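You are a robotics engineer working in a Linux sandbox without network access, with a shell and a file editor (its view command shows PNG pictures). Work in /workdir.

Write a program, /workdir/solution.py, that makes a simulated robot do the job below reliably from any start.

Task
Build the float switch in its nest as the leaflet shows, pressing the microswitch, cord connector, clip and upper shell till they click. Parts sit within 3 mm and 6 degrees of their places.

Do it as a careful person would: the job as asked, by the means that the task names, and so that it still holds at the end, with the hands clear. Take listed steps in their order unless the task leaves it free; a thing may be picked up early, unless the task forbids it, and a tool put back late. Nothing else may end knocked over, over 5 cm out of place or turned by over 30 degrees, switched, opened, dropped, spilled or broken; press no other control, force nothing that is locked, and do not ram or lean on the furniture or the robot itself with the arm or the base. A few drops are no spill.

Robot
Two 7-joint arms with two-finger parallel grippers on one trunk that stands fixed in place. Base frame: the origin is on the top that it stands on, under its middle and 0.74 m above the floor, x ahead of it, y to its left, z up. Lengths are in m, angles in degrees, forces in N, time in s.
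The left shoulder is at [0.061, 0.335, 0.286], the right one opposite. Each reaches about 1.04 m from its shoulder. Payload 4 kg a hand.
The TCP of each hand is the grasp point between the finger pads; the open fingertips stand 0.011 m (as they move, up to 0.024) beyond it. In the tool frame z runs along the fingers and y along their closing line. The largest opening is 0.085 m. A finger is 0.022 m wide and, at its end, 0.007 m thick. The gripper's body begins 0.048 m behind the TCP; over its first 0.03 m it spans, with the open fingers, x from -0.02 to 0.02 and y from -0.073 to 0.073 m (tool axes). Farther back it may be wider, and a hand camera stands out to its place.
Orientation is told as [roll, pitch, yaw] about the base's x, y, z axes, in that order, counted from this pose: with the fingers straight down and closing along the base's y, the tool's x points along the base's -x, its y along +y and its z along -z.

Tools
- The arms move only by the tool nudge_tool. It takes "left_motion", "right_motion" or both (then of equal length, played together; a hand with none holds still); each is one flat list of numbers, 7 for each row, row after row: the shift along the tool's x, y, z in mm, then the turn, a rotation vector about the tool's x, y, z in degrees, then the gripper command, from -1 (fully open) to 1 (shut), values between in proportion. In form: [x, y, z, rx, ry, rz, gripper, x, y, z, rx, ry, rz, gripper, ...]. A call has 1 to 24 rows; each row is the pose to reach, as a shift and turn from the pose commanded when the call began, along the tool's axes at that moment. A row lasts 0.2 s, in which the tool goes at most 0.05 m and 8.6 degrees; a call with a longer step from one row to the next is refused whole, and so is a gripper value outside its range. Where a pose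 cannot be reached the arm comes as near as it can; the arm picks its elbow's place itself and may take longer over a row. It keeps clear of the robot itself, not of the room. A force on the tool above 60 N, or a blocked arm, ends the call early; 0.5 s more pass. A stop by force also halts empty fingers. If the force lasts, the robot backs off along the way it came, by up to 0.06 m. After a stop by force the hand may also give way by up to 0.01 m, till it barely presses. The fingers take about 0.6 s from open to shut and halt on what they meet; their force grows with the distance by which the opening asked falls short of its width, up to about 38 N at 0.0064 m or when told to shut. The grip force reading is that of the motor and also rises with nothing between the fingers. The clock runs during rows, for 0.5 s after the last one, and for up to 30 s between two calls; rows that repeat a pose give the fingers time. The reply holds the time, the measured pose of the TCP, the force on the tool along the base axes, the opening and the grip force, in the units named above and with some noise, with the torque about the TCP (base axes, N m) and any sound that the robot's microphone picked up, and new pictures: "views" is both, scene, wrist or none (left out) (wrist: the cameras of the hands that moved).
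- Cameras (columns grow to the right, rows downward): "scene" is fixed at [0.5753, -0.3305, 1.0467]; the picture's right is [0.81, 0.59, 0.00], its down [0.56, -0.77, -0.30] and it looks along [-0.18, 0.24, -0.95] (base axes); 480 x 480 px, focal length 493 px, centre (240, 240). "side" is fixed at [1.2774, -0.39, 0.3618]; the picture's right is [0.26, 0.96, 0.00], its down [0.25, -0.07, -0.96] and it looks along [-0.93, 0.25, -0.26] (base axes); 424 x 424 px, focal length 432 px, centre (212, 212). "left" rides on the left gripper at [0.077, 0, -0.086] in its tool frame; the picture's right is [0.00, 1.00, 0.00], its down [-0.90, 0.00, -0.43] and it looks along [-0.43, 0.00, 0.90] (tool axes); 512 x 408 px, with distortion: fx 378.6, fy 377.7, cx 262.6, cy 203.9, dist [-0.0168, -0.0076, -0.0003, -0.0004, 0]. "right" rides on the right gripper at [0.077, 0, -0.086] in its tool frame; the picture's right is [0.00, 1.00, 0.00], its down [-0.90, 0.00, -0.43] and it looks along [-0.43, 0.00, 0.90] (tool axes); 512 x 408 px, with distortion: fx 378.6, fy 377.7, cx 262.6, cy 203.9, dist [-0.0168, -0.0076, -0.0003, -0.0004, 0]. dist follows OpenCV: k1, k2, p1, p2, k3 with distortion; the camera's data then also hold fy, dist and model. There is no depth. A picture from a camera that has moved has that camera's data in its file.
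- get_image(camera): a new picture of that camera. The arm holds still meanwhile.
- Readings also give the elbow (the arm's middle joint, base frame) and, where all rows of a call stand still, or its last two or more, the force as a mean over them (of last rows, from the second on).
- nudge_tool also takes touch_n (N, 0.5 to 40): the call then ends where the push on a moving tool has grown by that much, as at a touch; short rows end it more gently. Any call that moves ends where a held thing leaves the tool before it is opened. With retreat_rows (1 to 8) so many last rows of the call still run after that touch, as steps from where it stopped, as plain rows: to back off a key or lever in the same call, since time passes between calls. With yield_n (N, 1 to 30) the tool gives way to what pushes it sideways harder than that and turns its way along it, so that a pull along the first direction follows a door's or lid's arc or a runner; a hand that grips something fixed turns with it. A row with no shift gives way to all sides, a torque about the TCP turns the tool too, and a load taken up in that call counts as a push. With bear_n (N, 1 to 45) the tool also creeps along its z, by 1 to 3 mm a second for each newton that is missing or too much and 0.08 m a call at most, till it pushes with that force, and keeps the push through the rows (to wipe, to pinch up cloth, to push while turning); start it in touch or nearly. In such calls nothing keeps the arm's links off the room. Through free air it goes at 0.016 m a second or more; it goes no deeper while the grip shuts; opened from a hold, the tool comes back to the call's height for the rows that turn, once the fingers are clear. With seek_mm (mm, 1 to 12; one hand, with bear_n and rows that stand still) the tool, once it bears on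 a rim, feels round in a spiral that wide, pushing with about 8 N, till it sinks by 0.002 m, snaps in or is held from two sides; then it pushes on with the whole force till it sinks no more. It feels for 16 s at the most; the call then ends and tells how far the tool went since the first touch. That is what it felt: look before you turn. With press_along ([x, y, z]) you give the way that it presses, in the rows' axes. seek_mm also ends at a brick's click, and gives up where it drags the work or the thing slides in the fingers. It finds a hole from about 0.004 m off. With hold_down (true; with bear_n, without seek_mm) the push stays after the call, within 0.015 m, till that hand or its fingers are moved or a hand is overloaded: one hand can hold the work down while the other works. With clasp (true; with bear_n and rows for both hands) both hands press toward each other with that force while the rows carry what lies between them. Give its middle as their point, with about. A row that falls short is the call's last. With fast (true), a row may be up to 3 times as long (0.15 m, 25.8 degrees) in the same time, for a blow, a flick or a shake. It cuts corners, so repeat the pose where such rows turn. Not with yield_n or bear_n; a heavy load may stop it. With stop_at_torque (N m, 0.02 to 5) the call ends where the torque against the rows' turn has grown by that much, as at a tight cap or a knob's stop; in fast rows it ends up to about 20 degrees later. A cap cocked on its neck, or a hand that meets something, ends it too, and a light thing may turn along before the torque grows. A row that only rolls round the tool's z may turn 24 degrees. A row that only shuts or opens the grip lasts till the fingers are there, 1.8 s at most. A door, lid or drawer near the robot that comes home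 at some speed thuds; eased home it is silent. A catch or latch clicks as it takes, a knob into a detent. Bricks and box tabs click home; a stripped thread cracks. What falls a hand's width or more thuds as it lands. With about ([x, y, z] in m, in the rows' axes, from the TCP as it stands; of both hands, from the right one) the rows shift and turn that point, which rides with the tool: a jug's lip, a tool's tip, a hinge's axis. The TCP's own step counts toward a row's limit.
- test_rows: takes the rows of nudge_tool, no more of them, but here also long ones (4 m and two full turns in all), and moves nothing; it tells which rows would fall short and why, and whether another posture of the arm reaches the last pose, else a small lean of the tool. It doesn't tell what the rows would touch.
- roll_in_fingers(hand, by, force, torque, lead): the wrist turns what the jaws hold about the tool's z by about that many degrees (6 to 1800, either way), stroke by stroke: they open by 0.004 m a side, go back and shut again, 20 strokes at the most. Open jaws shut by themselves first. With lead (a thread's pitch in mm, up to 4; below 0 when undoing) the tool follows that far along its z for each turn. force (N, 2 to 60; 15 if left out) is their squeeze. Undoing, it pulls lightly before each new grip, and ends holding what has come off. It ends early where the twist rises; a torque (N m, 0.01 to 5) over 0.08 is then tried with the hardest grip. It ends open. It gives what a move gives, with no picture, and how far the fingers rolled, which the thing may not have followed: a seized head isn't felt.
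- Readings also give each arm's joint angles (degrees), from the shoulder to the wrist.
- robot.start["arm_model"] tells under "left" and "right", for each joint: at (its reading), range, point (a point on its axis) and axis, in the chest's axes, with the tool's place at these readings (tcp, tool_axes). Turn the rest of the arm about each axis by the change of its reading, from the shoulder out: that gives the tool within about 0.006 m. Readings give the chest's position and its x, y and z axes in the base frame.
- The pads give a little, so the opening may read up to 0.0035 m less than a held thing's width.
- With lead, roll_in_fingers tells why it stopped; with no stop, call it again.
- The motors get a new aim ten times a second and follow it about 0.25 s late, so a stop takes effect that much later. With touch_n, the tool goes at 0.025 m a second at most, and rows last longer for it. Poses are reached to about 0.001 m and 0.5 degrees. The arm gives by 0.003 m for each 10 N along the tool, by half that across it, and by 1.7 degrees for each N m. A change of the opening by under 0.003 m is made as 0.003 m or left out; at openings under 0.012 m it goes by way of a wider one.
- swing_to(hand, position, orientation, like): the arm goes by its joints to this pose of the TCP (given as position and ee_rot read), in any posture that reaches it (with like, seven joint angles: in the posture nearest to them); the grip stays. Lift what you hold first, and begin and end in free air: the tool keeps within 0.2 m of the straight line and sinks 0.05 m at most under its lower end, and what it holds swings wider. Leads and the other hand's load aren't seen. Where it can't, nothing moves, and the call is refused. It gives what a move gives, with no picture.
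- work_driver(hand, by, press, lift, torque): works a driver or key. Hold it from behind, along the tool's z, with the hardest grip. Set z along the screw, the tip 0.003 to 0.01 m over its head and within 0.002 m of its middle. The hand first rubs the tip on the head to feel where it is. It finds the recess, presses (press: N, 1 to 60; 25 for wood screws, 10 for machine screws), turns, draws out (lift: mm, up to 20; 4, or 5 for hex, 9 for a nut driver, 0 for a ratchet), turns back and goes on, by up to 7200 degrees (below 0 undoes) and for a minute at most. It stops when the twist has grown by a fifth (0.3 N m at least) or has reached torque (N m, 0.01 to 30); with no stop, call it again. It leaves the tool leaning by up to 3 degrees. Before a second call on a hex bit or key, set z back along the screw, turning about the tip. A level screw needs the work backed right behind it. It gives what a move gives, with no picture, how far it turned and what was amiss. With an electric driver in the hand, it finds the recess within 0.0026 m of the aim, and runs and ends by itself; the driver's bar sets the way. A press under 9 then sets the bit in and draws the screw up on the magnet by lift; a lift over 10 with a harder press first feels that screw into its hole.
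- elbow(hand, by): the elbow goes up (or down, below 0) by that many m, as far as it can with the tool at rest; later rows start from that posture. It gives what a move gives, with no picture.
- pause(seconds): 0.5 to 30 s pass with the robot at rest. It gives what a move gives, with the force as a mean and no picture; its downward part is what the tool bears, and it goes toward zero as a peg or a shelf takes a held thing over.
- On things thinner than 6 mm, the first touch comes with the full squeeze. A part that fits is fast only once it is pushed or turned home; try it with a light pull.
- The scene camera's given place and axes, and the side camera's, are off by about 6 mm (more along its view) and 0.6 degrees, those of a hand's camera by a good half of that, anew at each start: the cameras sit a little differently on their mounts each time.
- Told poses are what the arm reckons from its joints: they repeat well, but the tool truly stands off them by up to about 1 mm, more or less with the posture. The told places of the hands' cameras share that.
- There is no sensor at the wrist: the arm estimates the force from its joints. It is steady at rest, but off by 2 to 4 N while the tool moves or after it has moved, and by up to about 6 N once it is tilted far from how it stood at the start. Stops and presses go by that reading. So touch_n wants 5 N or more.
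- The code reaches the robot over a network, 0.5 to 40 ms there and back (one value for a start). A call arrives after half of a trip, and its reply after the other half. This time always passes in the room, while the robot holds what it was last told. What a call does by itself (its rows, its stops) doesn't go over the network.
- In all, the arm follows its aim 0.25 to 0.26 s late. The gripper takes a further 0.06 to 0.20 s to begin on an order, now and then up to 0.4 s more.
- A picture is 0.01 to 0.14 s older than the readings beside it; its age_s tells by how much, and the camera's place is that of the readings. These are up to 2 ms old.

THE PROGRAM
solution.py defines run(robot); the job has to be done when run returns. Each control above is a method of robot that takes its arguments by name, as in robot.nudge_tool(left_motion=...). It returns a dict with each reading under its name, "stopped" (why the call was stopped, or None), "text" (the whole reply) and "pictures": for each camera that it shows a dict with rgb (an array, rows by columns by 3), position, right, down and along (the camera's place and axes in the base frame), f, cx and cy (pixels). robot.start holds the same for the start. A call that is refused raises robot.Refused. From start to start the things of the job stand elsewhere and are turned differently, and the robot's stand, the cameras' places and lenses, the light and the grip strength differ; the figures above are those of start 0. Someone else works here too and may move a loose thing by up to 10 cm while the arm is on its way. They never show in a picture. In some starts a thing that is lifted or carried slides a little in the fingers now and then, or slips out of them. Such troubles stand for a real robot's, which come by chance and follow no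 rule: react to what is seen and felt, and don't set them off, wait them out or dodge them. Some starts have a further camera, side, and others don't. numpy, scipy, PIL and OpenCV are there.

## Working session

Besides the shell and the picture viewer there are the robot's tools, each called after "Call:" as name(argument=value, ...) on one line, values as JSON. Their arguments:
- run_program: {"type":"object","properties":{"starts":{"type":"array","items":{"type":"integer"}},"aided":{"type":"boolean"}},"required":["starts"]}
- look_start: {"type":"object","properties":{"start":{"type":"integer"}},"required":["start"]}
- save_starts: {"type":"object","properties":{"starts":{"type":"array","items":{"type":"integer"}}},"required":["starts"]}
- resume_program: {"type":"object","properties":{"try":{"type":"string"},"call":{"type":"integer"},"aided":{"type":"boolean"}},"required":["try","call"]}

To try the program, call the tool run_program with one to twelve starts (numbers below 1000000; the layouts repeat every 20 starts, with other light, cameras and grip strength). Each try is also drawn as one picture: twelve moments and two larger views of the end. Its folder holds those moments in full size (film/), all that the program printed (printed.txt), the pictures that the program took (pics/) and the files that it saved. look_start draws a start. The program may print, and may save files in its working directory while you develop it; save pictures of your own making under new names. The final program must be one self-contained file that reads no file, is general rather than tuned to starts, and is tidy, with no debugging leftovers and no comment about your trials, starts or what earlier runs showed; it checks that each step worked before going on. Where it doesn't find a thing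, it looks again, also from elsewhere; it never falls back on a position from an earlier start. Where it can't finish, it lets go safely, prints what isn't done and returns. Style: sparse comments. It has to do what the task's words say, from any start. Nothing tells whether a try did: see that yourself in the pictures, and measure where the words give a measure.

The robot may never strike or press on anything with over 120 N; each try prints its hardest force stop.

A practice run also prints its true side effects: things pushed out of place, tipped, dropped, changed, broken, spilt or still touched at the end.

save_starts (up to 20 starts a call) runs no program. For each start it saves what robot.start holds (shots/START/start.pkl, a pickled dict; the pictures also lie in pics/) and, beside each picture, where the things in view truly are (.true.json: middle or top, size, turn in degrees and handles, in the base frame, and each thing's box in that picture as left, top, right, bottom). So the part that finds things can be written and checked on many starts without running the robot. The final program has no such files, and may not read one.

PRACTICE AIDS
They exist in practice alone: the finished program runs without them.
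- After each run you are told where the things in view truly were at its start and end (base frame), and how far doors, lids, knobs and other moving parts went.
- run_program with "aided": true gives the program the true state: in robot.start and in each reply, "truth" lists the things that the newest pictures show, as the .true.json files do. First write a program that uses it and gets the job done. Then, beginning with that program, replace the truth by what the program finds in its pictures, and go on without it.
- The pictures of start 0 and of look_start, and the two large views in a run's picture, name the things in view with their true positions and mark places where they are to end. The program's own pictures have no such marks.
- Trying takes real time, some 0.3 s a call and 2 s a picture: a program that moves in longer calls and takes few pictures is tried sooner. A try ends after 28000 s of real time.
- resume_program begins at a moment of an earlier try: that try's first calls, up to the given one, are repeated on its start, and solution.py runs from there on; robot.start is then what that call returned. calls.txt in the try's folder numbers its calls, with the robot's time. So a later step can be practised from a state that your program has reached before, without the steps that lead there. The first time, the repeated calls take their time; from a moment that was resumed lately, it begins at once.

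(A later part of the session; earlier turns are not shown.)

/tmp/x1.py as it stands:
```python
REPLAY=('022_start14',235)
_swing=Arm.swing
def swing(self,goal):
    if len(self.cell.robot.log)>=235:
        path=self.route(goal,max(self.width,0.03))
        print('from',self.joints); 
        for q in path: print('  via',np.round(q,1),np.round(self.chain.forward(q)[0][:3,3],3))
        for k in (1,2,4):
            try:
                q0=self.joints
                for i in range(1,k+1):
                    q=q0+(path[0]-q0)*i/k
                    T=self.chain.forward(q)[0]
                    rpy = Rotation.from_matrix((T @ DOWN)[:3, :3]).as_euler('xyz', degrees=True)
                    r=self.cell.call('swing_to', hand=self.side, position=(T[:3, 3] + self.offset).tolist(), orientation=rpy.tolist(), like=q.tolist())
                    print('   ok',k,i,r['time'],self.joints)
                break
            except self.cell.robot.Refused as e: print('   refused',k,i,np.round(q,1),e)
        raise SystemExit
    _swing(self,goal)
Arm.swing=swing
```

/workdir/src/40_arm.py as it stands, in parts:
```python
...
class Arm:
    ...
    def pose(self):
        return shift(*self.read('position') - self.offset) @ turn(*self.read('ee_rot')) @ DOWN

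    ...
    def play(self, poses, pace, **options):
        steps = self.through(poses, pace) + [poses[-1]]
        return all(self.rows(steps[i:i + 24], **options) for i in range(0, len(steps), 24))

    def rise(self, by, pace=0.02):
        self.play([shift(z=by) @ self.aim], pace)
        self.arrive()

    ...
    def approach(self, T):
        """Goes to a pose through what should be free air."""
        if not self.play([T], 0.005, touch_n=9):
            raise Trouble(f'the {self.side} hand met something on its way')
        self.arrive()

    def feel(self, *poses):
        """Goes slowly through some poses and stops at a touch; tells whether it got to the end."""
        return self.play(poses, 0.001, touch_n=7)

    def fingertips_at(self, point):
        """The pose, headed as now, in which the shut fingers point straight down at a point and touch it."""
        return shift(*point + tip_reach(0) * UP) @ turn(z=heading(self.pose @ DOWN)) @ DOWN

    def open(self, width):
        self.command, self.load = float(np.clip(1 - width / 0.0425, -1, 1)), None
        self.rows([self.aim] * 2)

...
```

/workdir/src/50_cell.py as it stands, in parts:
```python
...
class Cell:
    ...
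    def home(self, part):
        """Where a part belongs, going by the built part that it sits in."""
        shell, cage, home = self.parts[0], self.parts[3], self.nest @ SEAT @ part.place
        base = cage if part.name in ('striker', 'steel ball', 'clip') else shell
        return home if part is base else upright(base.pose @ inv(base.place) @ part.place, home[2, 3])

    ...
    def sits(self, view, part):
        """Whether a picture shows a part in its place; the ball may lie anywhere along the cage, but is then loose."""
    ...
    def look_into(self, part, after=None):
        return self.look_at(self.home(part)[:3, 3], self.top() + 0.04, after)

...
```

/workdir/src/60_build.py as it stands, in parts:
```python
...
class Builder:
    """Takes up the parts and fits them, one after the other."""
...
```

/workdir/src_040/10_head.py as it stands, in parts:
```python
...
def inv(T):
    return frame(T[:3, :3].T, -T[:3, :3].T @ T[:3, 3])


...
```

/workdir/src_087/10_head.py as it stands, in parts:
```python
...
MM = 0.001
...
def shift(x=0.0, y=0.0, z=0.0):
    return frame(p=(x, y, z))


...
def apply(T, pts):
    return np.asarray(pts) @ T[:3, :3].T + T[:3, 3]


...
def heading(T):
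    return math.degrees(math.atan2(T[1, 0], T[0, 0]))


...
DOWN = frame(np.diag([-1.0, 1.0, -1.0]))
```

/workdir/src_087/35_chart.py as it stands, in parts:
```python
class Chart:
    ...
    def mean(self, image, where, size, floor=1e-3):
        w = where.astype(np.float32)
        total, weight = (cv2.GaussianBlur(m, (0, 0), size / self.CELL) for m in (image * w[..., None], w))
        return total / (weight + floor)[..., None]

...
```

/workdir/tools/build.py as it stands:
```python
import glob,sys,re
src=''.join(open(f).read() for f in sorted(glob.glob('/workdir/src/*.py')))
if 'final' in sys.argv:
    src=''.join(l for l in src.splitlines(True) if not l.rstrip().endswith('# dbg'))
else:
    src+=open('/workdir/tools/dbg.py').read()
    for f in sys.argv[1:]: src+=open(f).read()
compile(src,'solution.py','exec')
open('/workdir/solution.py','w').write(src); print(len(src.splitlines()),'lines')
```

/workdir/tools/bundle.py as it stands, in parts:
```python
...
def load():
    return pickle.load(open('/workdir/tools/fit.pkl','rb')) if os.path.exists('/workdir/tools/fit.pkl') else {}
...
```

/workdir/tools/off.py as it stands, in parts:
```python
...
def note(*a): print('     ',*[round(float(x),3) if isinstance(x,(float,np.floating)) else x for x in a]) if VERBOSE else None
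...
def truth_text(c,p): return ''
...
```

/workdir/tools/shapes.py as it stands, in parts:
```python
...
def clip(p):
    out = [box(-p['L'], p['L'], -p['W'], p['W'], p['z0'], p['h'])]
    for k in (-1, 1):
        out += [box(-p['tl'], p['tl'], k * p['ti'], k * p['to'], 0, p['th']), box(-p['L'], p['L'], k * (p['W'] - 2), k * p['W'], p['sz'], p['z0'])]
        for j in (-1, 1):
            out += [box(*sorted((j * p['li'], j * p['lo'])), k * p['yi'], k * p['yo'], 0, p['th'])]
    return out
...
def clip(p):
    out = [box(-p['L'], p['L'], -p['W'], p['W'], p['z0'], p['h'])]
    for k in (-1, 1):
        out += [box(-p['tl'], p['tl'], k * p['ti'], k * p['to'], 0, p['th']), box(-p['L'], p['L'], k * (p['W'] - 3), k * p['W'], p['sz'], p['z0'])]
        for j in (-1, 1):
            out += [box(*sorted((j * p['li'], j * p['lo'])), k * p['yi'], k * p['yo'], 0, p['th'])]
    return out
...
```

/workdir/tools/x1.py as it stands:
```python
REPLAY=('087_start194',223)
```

```bash
cd /workdir && awk '/>>>>> LIVE/{f=1} f' runs/093_start194/notes.txt | grep -v "^nest moved\|^in hand\|^track\|^guesses\|stopped in row" | cut -c1-170 | head -60
```

```text
>>>>> LIVE
built steel ball (3.7 0.2 0.0 | -0.0 -0.0 0.0) 0.566 TRUE c(-18.0 1.5 17.0) yaw -140 tilt 0 z [0.015, 0.034]
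roll 3.717 (0.4 -0.1 0.8 | 0.0 0.3 0.0) [1.6 0.7 5.1]
===== steel ball 400.1 230
built steel ball (-0.3 0.2 0.0 | -0.0 -0.0 0.0) 0.546 TRUE c(-22.0 1.4 16.5) yaw -136 tilt 25 z [0.01, 0.039]
===== clip 400.1 231
recognise clip 0.666 (376.6 60.8 0.3 | 0.0 0.0 56.6) colour 0.112
grasp (0, 0) True right width 0.033 lie None
gripped (376.5 60.7 -0.3 | -0.1 -0.1 56.6) 0.679 width 0.033 in hand (-0.8 -0.1 -0.5 | -0.1 -0.1 0.0)
hover error (0.3 -0.5 40.3 | 0.0 -0.1 0.1)
hover error (-0.1 -0.4 13.3 | -0.0 -0.1 0.4)
down (0.5 -0.0 2.1 | 0.0 -0.1 -0.0) [0.4 2.5 0. ] proud 2.128
built clip (0.4 -0.1 1.6 | -0.1 -0.7 -0.1) 0.627 TRUE c(-18.0 1.5 25.4) yaw -1 tilt 0 z [0.025, 0.041]
press touch (0.1 0.3 -0.5 | 0.1 0.0 0.0) [-0.1  2.3  1.4]
push 0.01 [ 1.7  2.5 16.5] (-0.1 0.1 -0.0 | 0.5 0.7 0.1)
push 0.013 [ 0.6  1.7 21.7] (-0.4 -0.2 -0.1 | 0.6 0.7 0.1)
   [nudge_tool t=438.5] heard: snap
push 0.016 [ 1.6  2.6 24.7] (-0.7 0.4 0.9 | 0.7 0.9 0.1)
===== upper shell 442.6 262
recognise upper shell 0.93 (754.8 -21.7 0.9 | -0.0 -0.0 97.2) colour 1.05
grasp (-8, -6) False right width 0.057 lie 0.0
gripped (753.5 -21.4 0.2 | -0.2 0.2 97.2) 0.802 width 0.058 in hand (-0.2 0.5 -0.5 | -0.2 0.1 -0.1)
TROUBLE Trouble('the upper shell slipped out of the fingers') 458.9 273
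===== upper shell 458.9 273
astray upper shell score 18.095 share 0.881 [754.  -24.   14.1] yaw 80.741 lean 0.041 TRUE c(753.0 -23.0 14.0) yaw 81.0 tilt 0 z [0.0, 0.029]
astray took 4.838 views 276 278
grasp (-16, 0) False right width 0.057 lie 0.0
gripped (753.6 -23.1 0.2 | 0.1 0.2 81.1) 0.926 width 0.057 in hand (0.1 0.0 -0.0 | 0.1 0.2 -0.0)
set down at (710.4 -153.7 0.0 | 0.0 0.0 -0.2)
===== upper shell 504.2 292
astray upper shell score 18.082 share 0.852 [ 710.6 -152.2   14.3] yaw 0.375 lean 0.011 TRUE c(709.0 -151.0 14.0) yaw 0.0 tilt 0 z [0.0, 0.029]
astray took 4.62 views 294 296
grasp (0, 0) True right width 0.057 lie None
gripped (710.3 -152.4 0.7 | -0.0 0.2 -0.7) 0.801 width 0.057 in hand (0.3 -0.2 -0.8 | -0.1 0.3 -0.4)
hover error (0.3 0.2 55.3 | 0.1 0.0 0.2)
hover error (-2.3 -0.2 25.1 | 0.1 0.1 0.2)
SLID (0.4 0.2 1.6 | 0.0 -4.5 0.4) kept 0.47 free 0.834 px 1.85 TRUE c(-1.8 1.5 28.8) yaw 0 tilt 4 z [0.019, 0.055]
down (-0.1 0.1 5.4 | 0.1 -4.2 0.6) [-1.3  0.8  0.1] proud 8.946
hover error (-0.2 0.3 26.9 | 0.1 -4.4 0.6)
hover error (-1.1 0.1 26.6 | -0.0 -0.1 -0.2)
down (0.2 0.3 1.7 | -0.1 -0.1 -0.1) [-1.1  1.9  4.4] proud 1.87
built upper shell (0.2 0.5 1.4 | 0.3 -0.9 0.0) 0.834 TRUE c(-0.6 2.7 25.8) yaw -1 tilt 0 z [0.019, 0.048]
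press touch (-0.1 0.4 -0.7 | -0.0 -0.1 -0.1) [-1.   1.3  1.6]
push 0.01 [-0.3  1.8 16.5] (0.3 0.0 -0.3 | -0.3 -0.5 -0.1)
push 0.013 [-0.3  1.5 21.5] (0.7 0.1 -0.3 | -0.4 -0.6 -0.1)
push 0.016 [ 0.9  3.  25.3] (1.0 -0.2 -0.0 | -0.6 -0.9 -0.1)
   [nudge_tool t=579.4] heard: snap
push 0.019 [ 2.3  2.7 29.2] (1.0 -0.3 0.8 | -0.7 -1.0 -0.0)
ALL DONE
END sim time 588.0 calls 337 real 241
```

```bash
cd /workdir && cat > tools/x_roll.py <<'E'
_step=Builder.step; _todo=[-6.5,6.3,-2,1.8]
def step(b,part):
    cell=b.cell; ball=cell.parts[5]
    if part.name!='clip': return _step(b,part)
    if not _todo: raise SystemExit
    part.steps=ball.steps=0
    want=_todo.pop(0)*MM
    for k in range(2):
        view=cell.look_into(ball); cell.sits(view,ball); arm=view.arm; arm.open(0); home=cell.home(ball)
        at=(inv(home)@ball.pose)[0,3]; by=np.clip(want-at,-0.0035,0.0035)
        if abs(by)<0.0006: arm.open(0.06); break
        tool=arm.fingertips_at(apply(home,(min(at-by/2,0.0045-2*max(by,0)),0,ball.model.high[2])))
        arm.approach(shift(z=0.004)@tool); arm.feel(shift(z=-0.002)@tool)
        arm.play([shift(*2*by*home[:3,0])@arm.aim],0.0005); arm.rise(0.005,pace=0.0005); arm.rise(0.03); arm.open(0.06)
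    note('DISPLACED',want/MM,arm.side,heading(arm.pose@DOWN)-heading(cell.nest),truth_text(cell,cell.parts[4]))
    ball.loose=True
Builder.step=step
E
echo "REPLAY=('087_start191',185)" > tools/x1.py; python3 tools/build.py tools/x1.py tools/x_roll.py
```

```text
2043 lines
```

Call:
resume_program(try="087_start191", call=185, aided=true)

```text
start 191: the program ran to its end; ended at 471 s after 100 calls; force stops 0; side effects: none; picture: runs/094_start191/film.png
truly, at the start (base frame, m): lower shell middle [0.148, -0.037, 0.009], turned 17.0 degrees; ball cage middle [0.41, -0.188, 0.008], turned -98.0 degrees; striker middle [0.365, 0.165, 0.01], turned -84.0 degrees; steel ball middle [0.426, 0.037, 0.01], turned -87.0 degrees; microswitch middle [0.488, 0.064, 0.005], turned -58.0 degrees; cord connector middle [0.64, -0.213, 0.008], turned 23.0 degrees; cage clip middle [0.298, -0.176, 0.008], turned 52.0 degrees; upper shell middle [0.638, -0.002, 0.014], turned 47.0 degrees; leaflet middle [0.393, 0.312, 0.133], turned -6.0 degrees
truly, at the end (base frame, m): lower shell middle [0.402, -0.05, 0.017], turned 0.0 degrees; ball cage middle [0.385, -0.049, 0.02], turned 0.0 degrees; striker middle [0.406, -0.05, 0.025], turned 0.0 degrees; steel ball middle [0.381, -0.049, 0.024], turned -96.0 degrees; microswitch middle [0.424, -0.05, 0.023], turned 0.0 degrees; cord connector middle [0.46, -0.05, 0.022], turned 0.0 degrees; cage clip middle [0.298, -0.176, 0.008], turned 52.0 degrees; upper shell middle [0.638, -0.002, 0.014], turned 47.0 degrees
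Trouble: the lower shell is not as it was seen
END sim time 470.8 calls 285 real 190
```

```bash
cd /workdir && awk '/>>>>> LIVE/{f=1} f' runs/094_start191/notes.txt | grep -v "^nest moved\|^in hand\|^track\|^guesses" | cut -c1-170 | head -70; echo "REPLAY=('087_start187',217)" > tools/x1.py; python3 tools/build.py tools/x1.py tools/x_roll.py
```

```text
>>>>> LIVE
built steel ball (-0.5 -0.1 -0.0 | -0.0 0.0 0.0) 0.671 TRUE c(-20.7 -0.2 17.3) yaw -87 tilt 0 z [0.015, 0.034]
===== clip 280.4 185
built steel ball (-0.4 -0.1 0.0 | -0.0 -0.0 0.0) 0.691 TRUE c(-20.6 -0.2 17.2) yaw -87 tilt 0 z [0.015, 0.034]
built steel ball (-4.0 0.1 0.0 | -0.0 -0.0 0.0) 0.705 TRUE c(-24.7 -0.1 16.2) yaw -88 tilt 22 z [0.012, 0.037]
DISPLACED -6.5 left 179.693 TRUE c(3.3 -0.2 17.2) yaw -0 tilt 0 z [0.015, 0.035]
===== steel ball 329.2 201
built steel ball (-6.6 0.4 0.0 | -0.0 0.0 0.0) 0.691 TRUE c(-27.5 -0.3 16.1) yaw -88 tilt 37 z [0.01, 0.038]
roll -6.648 (-0.2 -0.1 0.6 | -0.0 0.1 0.0) [-0.7 -1.3  2.1]
===== steel ball 345.7 210
built steel ball (-2.4 0.4 0.0 | -0.0 0.0 0.0) 0.673 TRUE c(-23.5 -0.2 16.2) yaw -89 tilt 13 z [0.012, 0.037]
roll -2.351 (0.1 0.6 0.6 | -0.0 0.1 0.0) [-1.   0.   3.5]
===== steel ball 359.6 218
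built steel ball (0.1 0.5 0.0 | -0.0 0.0 0.0) 0.685 TRUE c(-20.6 0.8 16.2) yaw -92 tilt 6 z [0.014, 0.035]
===== clip 359.6 219
built steel ball (0.1 0.5 0.0 | -0.0 0.0 0.0) 0.675 TRUE c(-20.7 0.8 16.2) yaw -92 tilt 6 z [0.014, 0.035]
built steel ball (4.4 -0.1 0.0 | 0.0 -0.0 -0.0) 0.672 TRUE c(-17.6 0.8 16.1) yaw -95 tilt 24 z [0.011, 0.038]
DISPLACED 6.3 left 179.716 TRUE c(3.4 -0.2 17.1) yaw -0 tilt 0 z [0.015, 0.035]
===== steel ball 388.4 235
built steel ball (6.0 -0.2 0.0 | 0.0 -0.0 -0.0) 0.729 TRUE c(-15.6 0.8 16.0) yaw -93 tilt 35 z [0.01, 0.039]
roll 6.039 (0.5 0.0 0.6 | -0.0 0.1 0.0) [-1.9 -0.3  2.5]
===== steel ball 403.7 243
built steel ball (0.7 0.3 0.0 | -0.0 0.0 0.0) 0.696 TRUE c(-19.6 1.0 16.0) yaw -95 tilt 8 z [0.013, 0.036]
===== clip 403.7 244
built steel ball (0.7 0.3 0.0 | -0.0 0.0 0.0) 0.692 TRUE c(-19.6 1.0 16.0) yaw -95 tilt 8 z [0.013, 0.036]
built steel ball (-2.1 0.5 0.0 | -0.0 0.0 0.0) 0.684 TRUE c(-22.6 1.0 16.0) yaw -96 tilt 11 z [0.013, 0.036]
DISPLACED -2.0 left 179.719 TRUE c(3.4 -0.1 17.0) yaw -0 tilt 0 z [0.015, 0.035]
===== steel ball 421.6 255
built steel ball (-2.1 0.4 0.0 | -0.0 0.0 0.0) 0.687 TRUE c(-22.5 0.9 16.0) yaw -96 tilt 11 z [0.013, 0.036]
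roll -2.132 (0.1 0.5 0.5 | -0.0 0.1 0.0) [-1.1  0.3  2.3]
===== steel ball 435.2 263
built steel ball (-0.3 0.4 0.0 | -0.0 0.0 0.0) 0.675 TRUE c(-21.7 0.8 16.2) yaw -95 tilt 5 z [0.014, 0.035]
===== clip 435.2 264
built steel ball (-0.3 0.4 0.0 | -0.0 0.0 0.0) 0.691 TRUE c(-21.7 0.8 16.2) yaw -95 tilt 5 z [0.014, 0.035]
built steel ball (1.5 0.4 -0.0 | -0.0 -0.0 0.0) 0.658 TRUE c(-19.5 1.0 16.2) yaw -97 tilt 13 z [0.012, 0.037]
DISPLACED 1.8 left 179.698 TRUE c(3.5 -0.0 17.2) yaw -0 tilt 0 z [0.015, 0.035]
===== steel ball 453.6 275
built steel ball (1.5 0.4 -0.0 | -0.0 -0.0 0.0) 0.655 TRUE c(-19.5 0.9 16.1) yaw -97 tilt 13 z [0.012, 0.037]
roll 1.462 (0.7 0.3 0.6 | -0.0 0.1 0.0) [-1.  -0.8  5. ]
===== steel ball 466.6 283
built steel ball (-0.3 0.2 0.0 | -0.0 -0.0 0.0) 0.706 TRUE c(-21.7 0.8 16.2) yaw -96 tilt 4 z [0.014, 0.035]
===== clip 466.6 284
END sim time 470.8 calls 285 real 190
2043 lines
```

Call:
resume_program(try="087_start187", call=217, aided=true)

```text
start 187: the program crashed; ended at 329 s after 0 calls; force stops 0; side effects: none; picture: runs/095_start187/film.png
truly, at the start (base frame, m): lower shell middle [0.163, 0.049, 0.009], turned 22.0 degrees; ball cage middle [0.17, -0.044, 0.008], turned 35.0 degrees; striker middle [0.189, -0.11, 0.01], turned 60.0 degrees; steel ball middle [0.422, 0.036, 0.01], turned 54.0 degrees; microswitch middle [0.099, 0.134, 0.005], turned -166.0 degrees; cord connector middle [0.385, -0.237, 0.008], turned -70.0 degrees; cage clip middle [0.121, -0.172, 0.008], turned 24.0 degrees; upper shell middle [0.435, -0.084, 0.014], turned -114.0 degrees; leaflet middle [0.639, -0.073, 0.133], turned -87.0 degrees
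truly, at the end (base frame, m): lower shell middle [0.3, -0.052, 0.017], turned -90.0 degrees; ball cage middle [0.3, -0.035, 0.02], turned -90.0 degrees; striker middle [0.3, -0.056, 0.025], turned -90.0 degrees; steel ball middle [0.3, -0.032, 0.025], turned 44.0 degrees; microswitch middle [0.3, -0.074, 0.023], turned -90.0 degrees; cord connector middle [0.3, -0.11, 0.022], turned -90.0 degrees; cage clip middle [0.121, -0.172, 0.008], turned 24.0 degrees; upper shell middle [0.435, -0.084, 0.014], turned -114.0 degrees; leaflet middle [0.639, -0.073, 0.133], turned -87.0 degrees
END sim time 30.8 calls 18 real 3
replay diverged at 17: swing_to / nudge_tool
```

```bash
cd /workdir && awk '/>>>>> LIVE/{f=1} f' runs/095_start187/notes.txt | grep -v "^nest moved\|^in hand\|^track\|^guesses" | cut -c1-170 | head -70
```

```text
(no output)
```

```bash
cd /workdir && echo "REPLAY=('087_start193',182)" > tools/x1.py; python3 tools/build.py tools/x1.py tools/x_roll.py; sed -n 180,184p runs/087_start193/calls.txt
```

```text
2043 lines
180 270.8 s nudge_tool
181 271.9 s nudge_tool
182 271.9 s get_image
183 274.2 s swing_to
184 274.3 s get_image
```

Call:
resume_program(try="087_start193", call=182, aided=true)

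```text
start 193: the program ran to its end; ended at 470 s after 107 calls; force stops 0; side effects: none; picture: runs/096_start193/film.png
truly, at the start (base frame, m): lower shell middle [0.205, -0.054, 0.009], turned 39.0 degrees; ball cage middle [0.423, -0.169, 0.008], turned 173.0 degrees; striker middle [0.498, 0.039, 0.01], turned 77.0 degrees; steel ball middle [0.535, -0.177, 0.01], turned 5.0 degrees; microswitch middle [0.43, 0.088, 0.005], turned 129.0 degrees; cord connector middle [0.308, -0.059, 0.008], turned 164.0 degrees; cage clip middle [0.623, 0.032, 0.008], turned -50.0 degrees; upper shell middle [0.322, -0.212, 0.014], turned 157.0 degrees; leaflet middle [0.468, 0.313, 0.133], turned 8.0 degrees
truly, at the end (base frame, m): lower shell middle [0.452, -0.05, 0.017], turned 0.0 degrees; ball cage middle [0.435, -0.049, 0.02], turned 0.0 degrees; striker middle [0.455, -0.049, 0.025], turned 0.0 degrees; steel ball middle [0.431, -0.049, 0.024], turned 15.0 degrees; microswitch middle [0.475, -0.05, 0.023], turned 0.0 degrees; cord connector middle [0.51, -0.05, 0.022], turned 0.0 degrees; cage clip middle [0.623, 0.032, 0.008], turned -50.0 degrees; upper shell middle [0.322, -0.212, 0.014], turned 157.0 degrees
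END sim time 470.3 calls 289 real 190
```

```bash
cd /workdir && awk '/>>>>> LIVE/{f=1} f' runs/096_start193/notes.txt | grep -v "^nest moved\|^in hand\|^track\|^guesses" | cut -c1-170 | head -70
```

```text
>>>>> LIVE
built steel ball (-0.5 -0.1 0.0 | 0.0 0.0 0.0) 0.625 TRUE c(-22.9 0.2 16.8) yaw 5 tilt 0 z [0.015, 0.034]
===== clip 271.9 182
built steel ball (-0.5 -0.1 0.0 | 0.0 0.0 -0.0) 0.626 TRUE c(-22.8 0.3 16.7) yaw 5 tilt 0 z [0.015, 0.034]
built steel ball (-3.9 0.2 0.0 | -0.0 0.0 -0.0) 0.58 TRUE c(-25.7 1.4 15.8) yaw 4 tilt 21 z [0.012, 0.037]
DISPLACED -6.5 left 0.48 TRUE c(1.3 1.4 16.8) yaw -0 tilt 0 z [0.015, 0.035]
===== steel ball 318.1 198
built steel ball (-6.3 0.6 -0.0 | -0.0 -0.0 -0.0) 0.567 TRUE c(-28.7 1.4 15.8) yaw 7 tilt 37 z [0.01, 0.039]
roll -6.317 (0.3 -0.3 0.7 | 0.1 -0.1 0.0) [0.8 1.5 1.6]
===== steel ball 333.1 206
built steel ball (-2.8 0.4 0.0 | -0.0 0.0 -0.0) 0.598 TRUE c(-24.9 1.1 15.8) yaw 10 tilt 14 z [0.012, 0.037]
roll -2.835 (-0.2 0.1 0.6 | 0.1 -0.1 0.0) [-0.3  1.1  0.8]
===== steel ball 347.3 214
built steel ball (-0.1 0.3 -0.0 | -0.0 0.0 -0.0) 0.568 TRUE c(-22.7 1.6 15.8) yaw 9 tilt 3 z [0.014, 0.035]
===== clip 347.3 215
built steel ball (-0.1 0.3 -0.0 | -0.0 0.0 -0.0) 0.553 TRUE c(-22.6 1.6 15.7) yaw 9 tilt 3 z [0.014, 0.035]
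built steel ball (3.6 0.5 -0.0 | -0.0 -0.0 -0.0) 0.537 TRUE c(-18.9 1.2 15.7) yaw 17 tilt 23 z [0.012, 0.037]
DISPLACED 6.3 left 0.47 TRUE c(1.1 1.2 16.7) yaw -0 tilt 0 z [0.015, 0.035]
===== steel ball 375.9 231
built steel ball (5.8 0.6 -0.0 | -0.0 0.0 -0.0) 0.586 TRUE c(-16.9 1.3 15.8) yaw 24 tilt 37 z [0.01, 0.039]
roll 5.753 (-0.1 -0.4 0.8 | 0.2 -0.1 -0.0) [-0.7  2.3  3. ]
===== steel ball 391.3 239
built steel ball (1.7 0.6 -0.0 | -0.0 0.0 -0.0) 0.585 TRUE c(-20.9 1.1 15.8) yaw 21 tilt 13 z [0.013, 0.036]
roll 1.666 (-0.2 -0.2 0.8 | 0.2 -0.1 -0.0) [-0.8  1.8  0.2]
===== steel ball 404.3 247
built steel ball (-0.5 0.6 -0.0 | -0.0 -0.0 -0.0) 0.631 TRUE c(-22.9 1.3 15.7) yaw 18 tilt 8 z [0.014, 0.035]
===== clip 404.3 248
built steel ball (-0.4 0.6 -0.0 | -0.0 -0.0 -0.0) 0.631 TRUE c(-22.9 1.2 15.7) yaw 18 tilt 8 z [0.014, 0.035]
built steel ball (-2.2 0.4 0.0 | -0.0 -0.0 -0.0) 0.576 TRUE c(-25.0 1.2 15.8) yaw 13 tilt 13 z [0.012, 0.037]
DISPLACED -2.0 left 0.48 TRUE c(1.0 1.2 16.8) yaw -0 tilt 0 z [0.015, 0.035]
===== steel ball 422.0 259
built steel ball (-2.2 0.4 0.0 | -0.0 -0.0 -0.0) 0.602 TRUE c(-25.0 1.2 15.8) yaw 13 tilt 13 z [0.012, 0.037]
roll -2.204 (-0.0 -0.4 0.8 | 0.1 -0.1 0.0) [0.8 1.2 2.3]
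===== steel ball 435.8 267
built steel ball (-0.0 0.5 -0.0 | -0.0 0.0 -0.0) 0.572 TRUE c(-22.9 1.3 15.7) yaw 16 tilt 9 z [0.013, 0.036]
===== clip 435.8 268
built steel ball (-0.0 0.4 0.0 | -0.0 0.0 -0.0) 0.552 TRUE c(-23.0 1.3 15.7) yaw 16 tilt 9 z [0.013, 0.036]
built steel ball (1.7 0.5 -0.0 | -0.0 0.0 -0.0) 0.579 TRUE c(-20.9 1.4 15.8) yaw 17 tilt 15 z [0.012, 0.037]
DISPLACED 1.8 left 0.473 TRUE c(1.1 1.4 16.8) yaw -0 tilt 0 z [0.015, 0.035]
===== steel ball 453.0 279
built steel ball (1.6 0.6 -0.0 | -0.0 0.0 -0.0) 0.586 TRUE c(-21.0 1.3 15.9) yaw 17 tilt 15 z [0.012, 0.037]
roll 1.624 (-0.1 -0.3 0.6 | 0.1 -0.1 0.0) [-1.5  0.8  1.5]
===== steel ball 466.2 287
built steel ball (-0.1 0.5 0.0 | -0.0 0.0 -0.0) 0.569 TRUE c(-22.7 1.3 15.8) yaw 15 tilt 9 z [0.013, 0.036]
===== clip 466.2 288
END sim time 470.3 calls 289 real 190
```

```bash
cd /workdir && cat > tools/endt.py <<'E'
import pickle,glob,sys,numpy as np
for b in sys.argv[1:]:
  for d in sorted(glob.glob('/workdir/runs/%s_*'%b)):
    s,log=pickle.load(open(d+'/log.pkl','rb')); rel={}
    for k,a,o in log:
        t={t['name']:t for t in o.get('truth') or []}
        if 'lower shell' in t:
            y=np.radians(t['lower shell']['yaw']); u=np.array([np.cos(y),np.sin(y),0])
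            for n in ('ball cage','striker','steel ball'):
                if n in t:
                    x=(np.array(t[n]['centre'])-t['lower shell']['centre'])@u*1000
                    if np.linalg.norm(np.array(t[n]['centre'])-t['lower shell']['centre'])<0.03 and t[n]['centre'][2]<0.027: rel.setdefault(n,[]).append(x)
    b_=[l for l in open(d+'/notes.txt') if l.startswith('built striker')][-1][14:50]
    print(d[-8:],*['%s first %.1f mean %.1f last %.1f'%(n[-5:],v[0],np.mean(v),v[-1]) for n,v in rel.items()],b_,sep=' | ')
E
python3 tools/endt.py 087
```

```text
start184 |  cage first -17.0 mean -17.4 last -17.0 | riker first 4.0 mean 3.1 last 3.0 |  ball first -20.0 mean -22.2 last -27.0 | (0.7 -0.1 0.5 | -0.0 -1.0 0.1) 0.619
start185 |  cage first -17.0 mean -17.2 last -17.0 | riker first 4.2 mean 3.3 last 2.8 |  ball first -19.8 mean -20.4 last -21.2 | (0.6 -0.3 0.2 | -0.8 0.3 -0.6) 0.644
start186 |  cage first -17.0 mean -17.3 last -17.0 | riker first 4.0 mean 3.5 last 3.0 |  ball first -21.0 mean -21.0 last -21.0 | (-0.1 -0.4 0.4 | 0.1 0.5 -0.2) 0.775
start187 |  cage first -18.0 mean -17.9 last -18.0 | riker first 4.0 mean 3.9 last 4.0 |  ball first -21.0 mean -20.7 last -20.0 | (1.0 0.0 1.0 | -0.0 -0.8 -0.4) 0.664
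start188 |  cage first -17.0 mean -17.0 last -17.0 | riker first 3.0 mean 3.6 last 4.0 |  ball first -20.0 mean -19.3 last -19.0 | (0.1 -0.2 0.6 | 0.4 -0.8 -0.6) 0.742
start189 |  cage first -17.0 mean -17.4 last -18.0 | riker first 4.0 mean 3.1 last 3.0 |  ball first -20.0 mean -20.6 last -21.0 | (0.0 0.4 0.3 | -0.4 -0.4 -0.1) 0.83 
start190 |  cage first -17.0 mean -17.0 last -17.0 | riker first 3.0 mean 3.0 last 3.0 |  ball first -20.0 mean -20.1 last -21.0 | (-0.3 -0.2 0.2 | 0.2 -0.4 -0.3) 0.80
start191 |  cage first -17.0 mean -17.3 last -18.0 | riker first 4.0 mean 3.6 last 3.0 |  ball first -20.0 mean -20.6 last -21.0 | (0.2 -0.2 0.5 | 0.1 0.5 -0.7) 0.82 T
start192 |  cage first -18.0 mean -17.7 last -17.0 | riker first 3.0 mean 3.1 last 3.0 |  ball first -21.0 mean -20.9 last -21.0 | (0.1 0.2 0.4 | -0.6 -0.6 -0.1) 0.825
start193 |  cage first -17.0 mean -17.2 last -17.0 | riker first 3.0 mean 3.0 last 3.0 |  ball first -21.0 mean -21.0 last -21.0 | (0.3 0.2 0.1 | 0.1 -1.3 -0.5) 0.605 
start194 |  cage first -17.0 mean -17.0 last -17.0 | riker first 4.0 mean 4.4 last 5.0 |  ball first -16.0 mean -14.0 last -12.0 | (0.8 -0.1 0.6 | 0.3 -0.9 -0.1) 0.822
start195 |  cage first -16.3 mean -16.3 last -17.0 | riker first 4.2 mean 4.5 last 2.8 |  ball first -19.8 mean -20.0 last -21.2 | (0.6 -0.6 0.2 | 0.1 -0.5 -0.2) 0.778
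```

Call:
look_start(start=196)

```text
time: 0.0
left_position: [0.4327, 0.156, 0.3275]
left_ee_rot: [0.0, 0.0, 0.0]
left_contact_force: [0.0, 0.0, 0.0]
left_moment: [0.0, 0.0, 0.0]
left_width: 0.0853
left_grasp_force: 0.0
left_joint angles: [-1.9, 17.6, -36.8, 85.5, 10.6, 80.4, 144.6]
left_elbow: [0.183, 0.341, 0.6881]
right_position: [0.4988, -0.3353, 0.2441]
right_ee_rot: [0.0, 0.0, 0.0]
right_contact_force: [0.0, 0.0, 0.0]
right_moment: [0.0, 0.0, 0.0]
right_width: 0.0853
right_grasp_force: 0.1
right_joint angles: [-32.4, 28.4, -47.9, 91.3, 22.1, 70.2, 160.3]
right_elbow: [0.222, -0.4409, 0.658]
chest position: [0.0, 0.0001, 0.2858]
chest axes: [[1.0, 0.0, 0.0], [0.0, 1.0, 0.0], [0.0, 0.0, 1.0]]
pictures: runs/097_start196/pics/000_scene.png, runs/097_start196/pics/000_right.png, runs/097_start196/pics/000_left.png, runs/097_start196/pics/000_side.png
```

```bash
cd /workdir && ls runs/097_start196/pics; python3 -c "
import json
for c in ('scene','side'):
    try:
        d=json.load(open('runs/097_start196/pics/000_%s.true.json'%c)); print(json.dumps(d)[:3000])
    except Exception as e: print(e)
"; cat runs/097_start196/pics/000_scene.json | head -50
```

```text
000_left.json
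000_left.png
000_right.json
000_right.png
000_scene.json
000_scene.png
000_side.json
000_side.png
[Errno 2] No such file or directory: 'runs/097_start196/pics/000_scene.true.json'
[Errno 2] No such file or directory: 'runs/097_start196/pics/000_side.true.json'
{"position": [0.3268, -0.3012, 0.9544], "right": [0.9899, -0.142, 0.0], "down": [-0.1369, -0.9541, -0.2664], "along": [0.0378, 0.2637, -0.9639], "f": 549.1, "cx": 240.0, "cy": 240.0, "age_s": 0.098}
```

View /workdir/runs/097_start196/pics/000_scene.png

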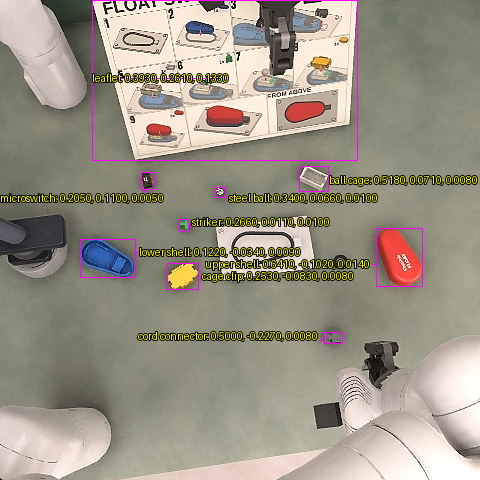

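```bash
cd /workdir && cp -r src src_097 && python3 tools/build.py && wc -l solution.py && awk 'length>120 && !/# dbg/' src/*.py | head; ls
```

```text
2025 lines
2025 solution.py
pics
runs
shots
solution.py
src
src_009
src_014
src_020
src_022
src_025
src_030
src_036
src_037
src_038
src_039
src_040
src_041
src_042
src_043
src_046
src_056
src_064
src_065
src_087
src_097
start0
tools
view
```

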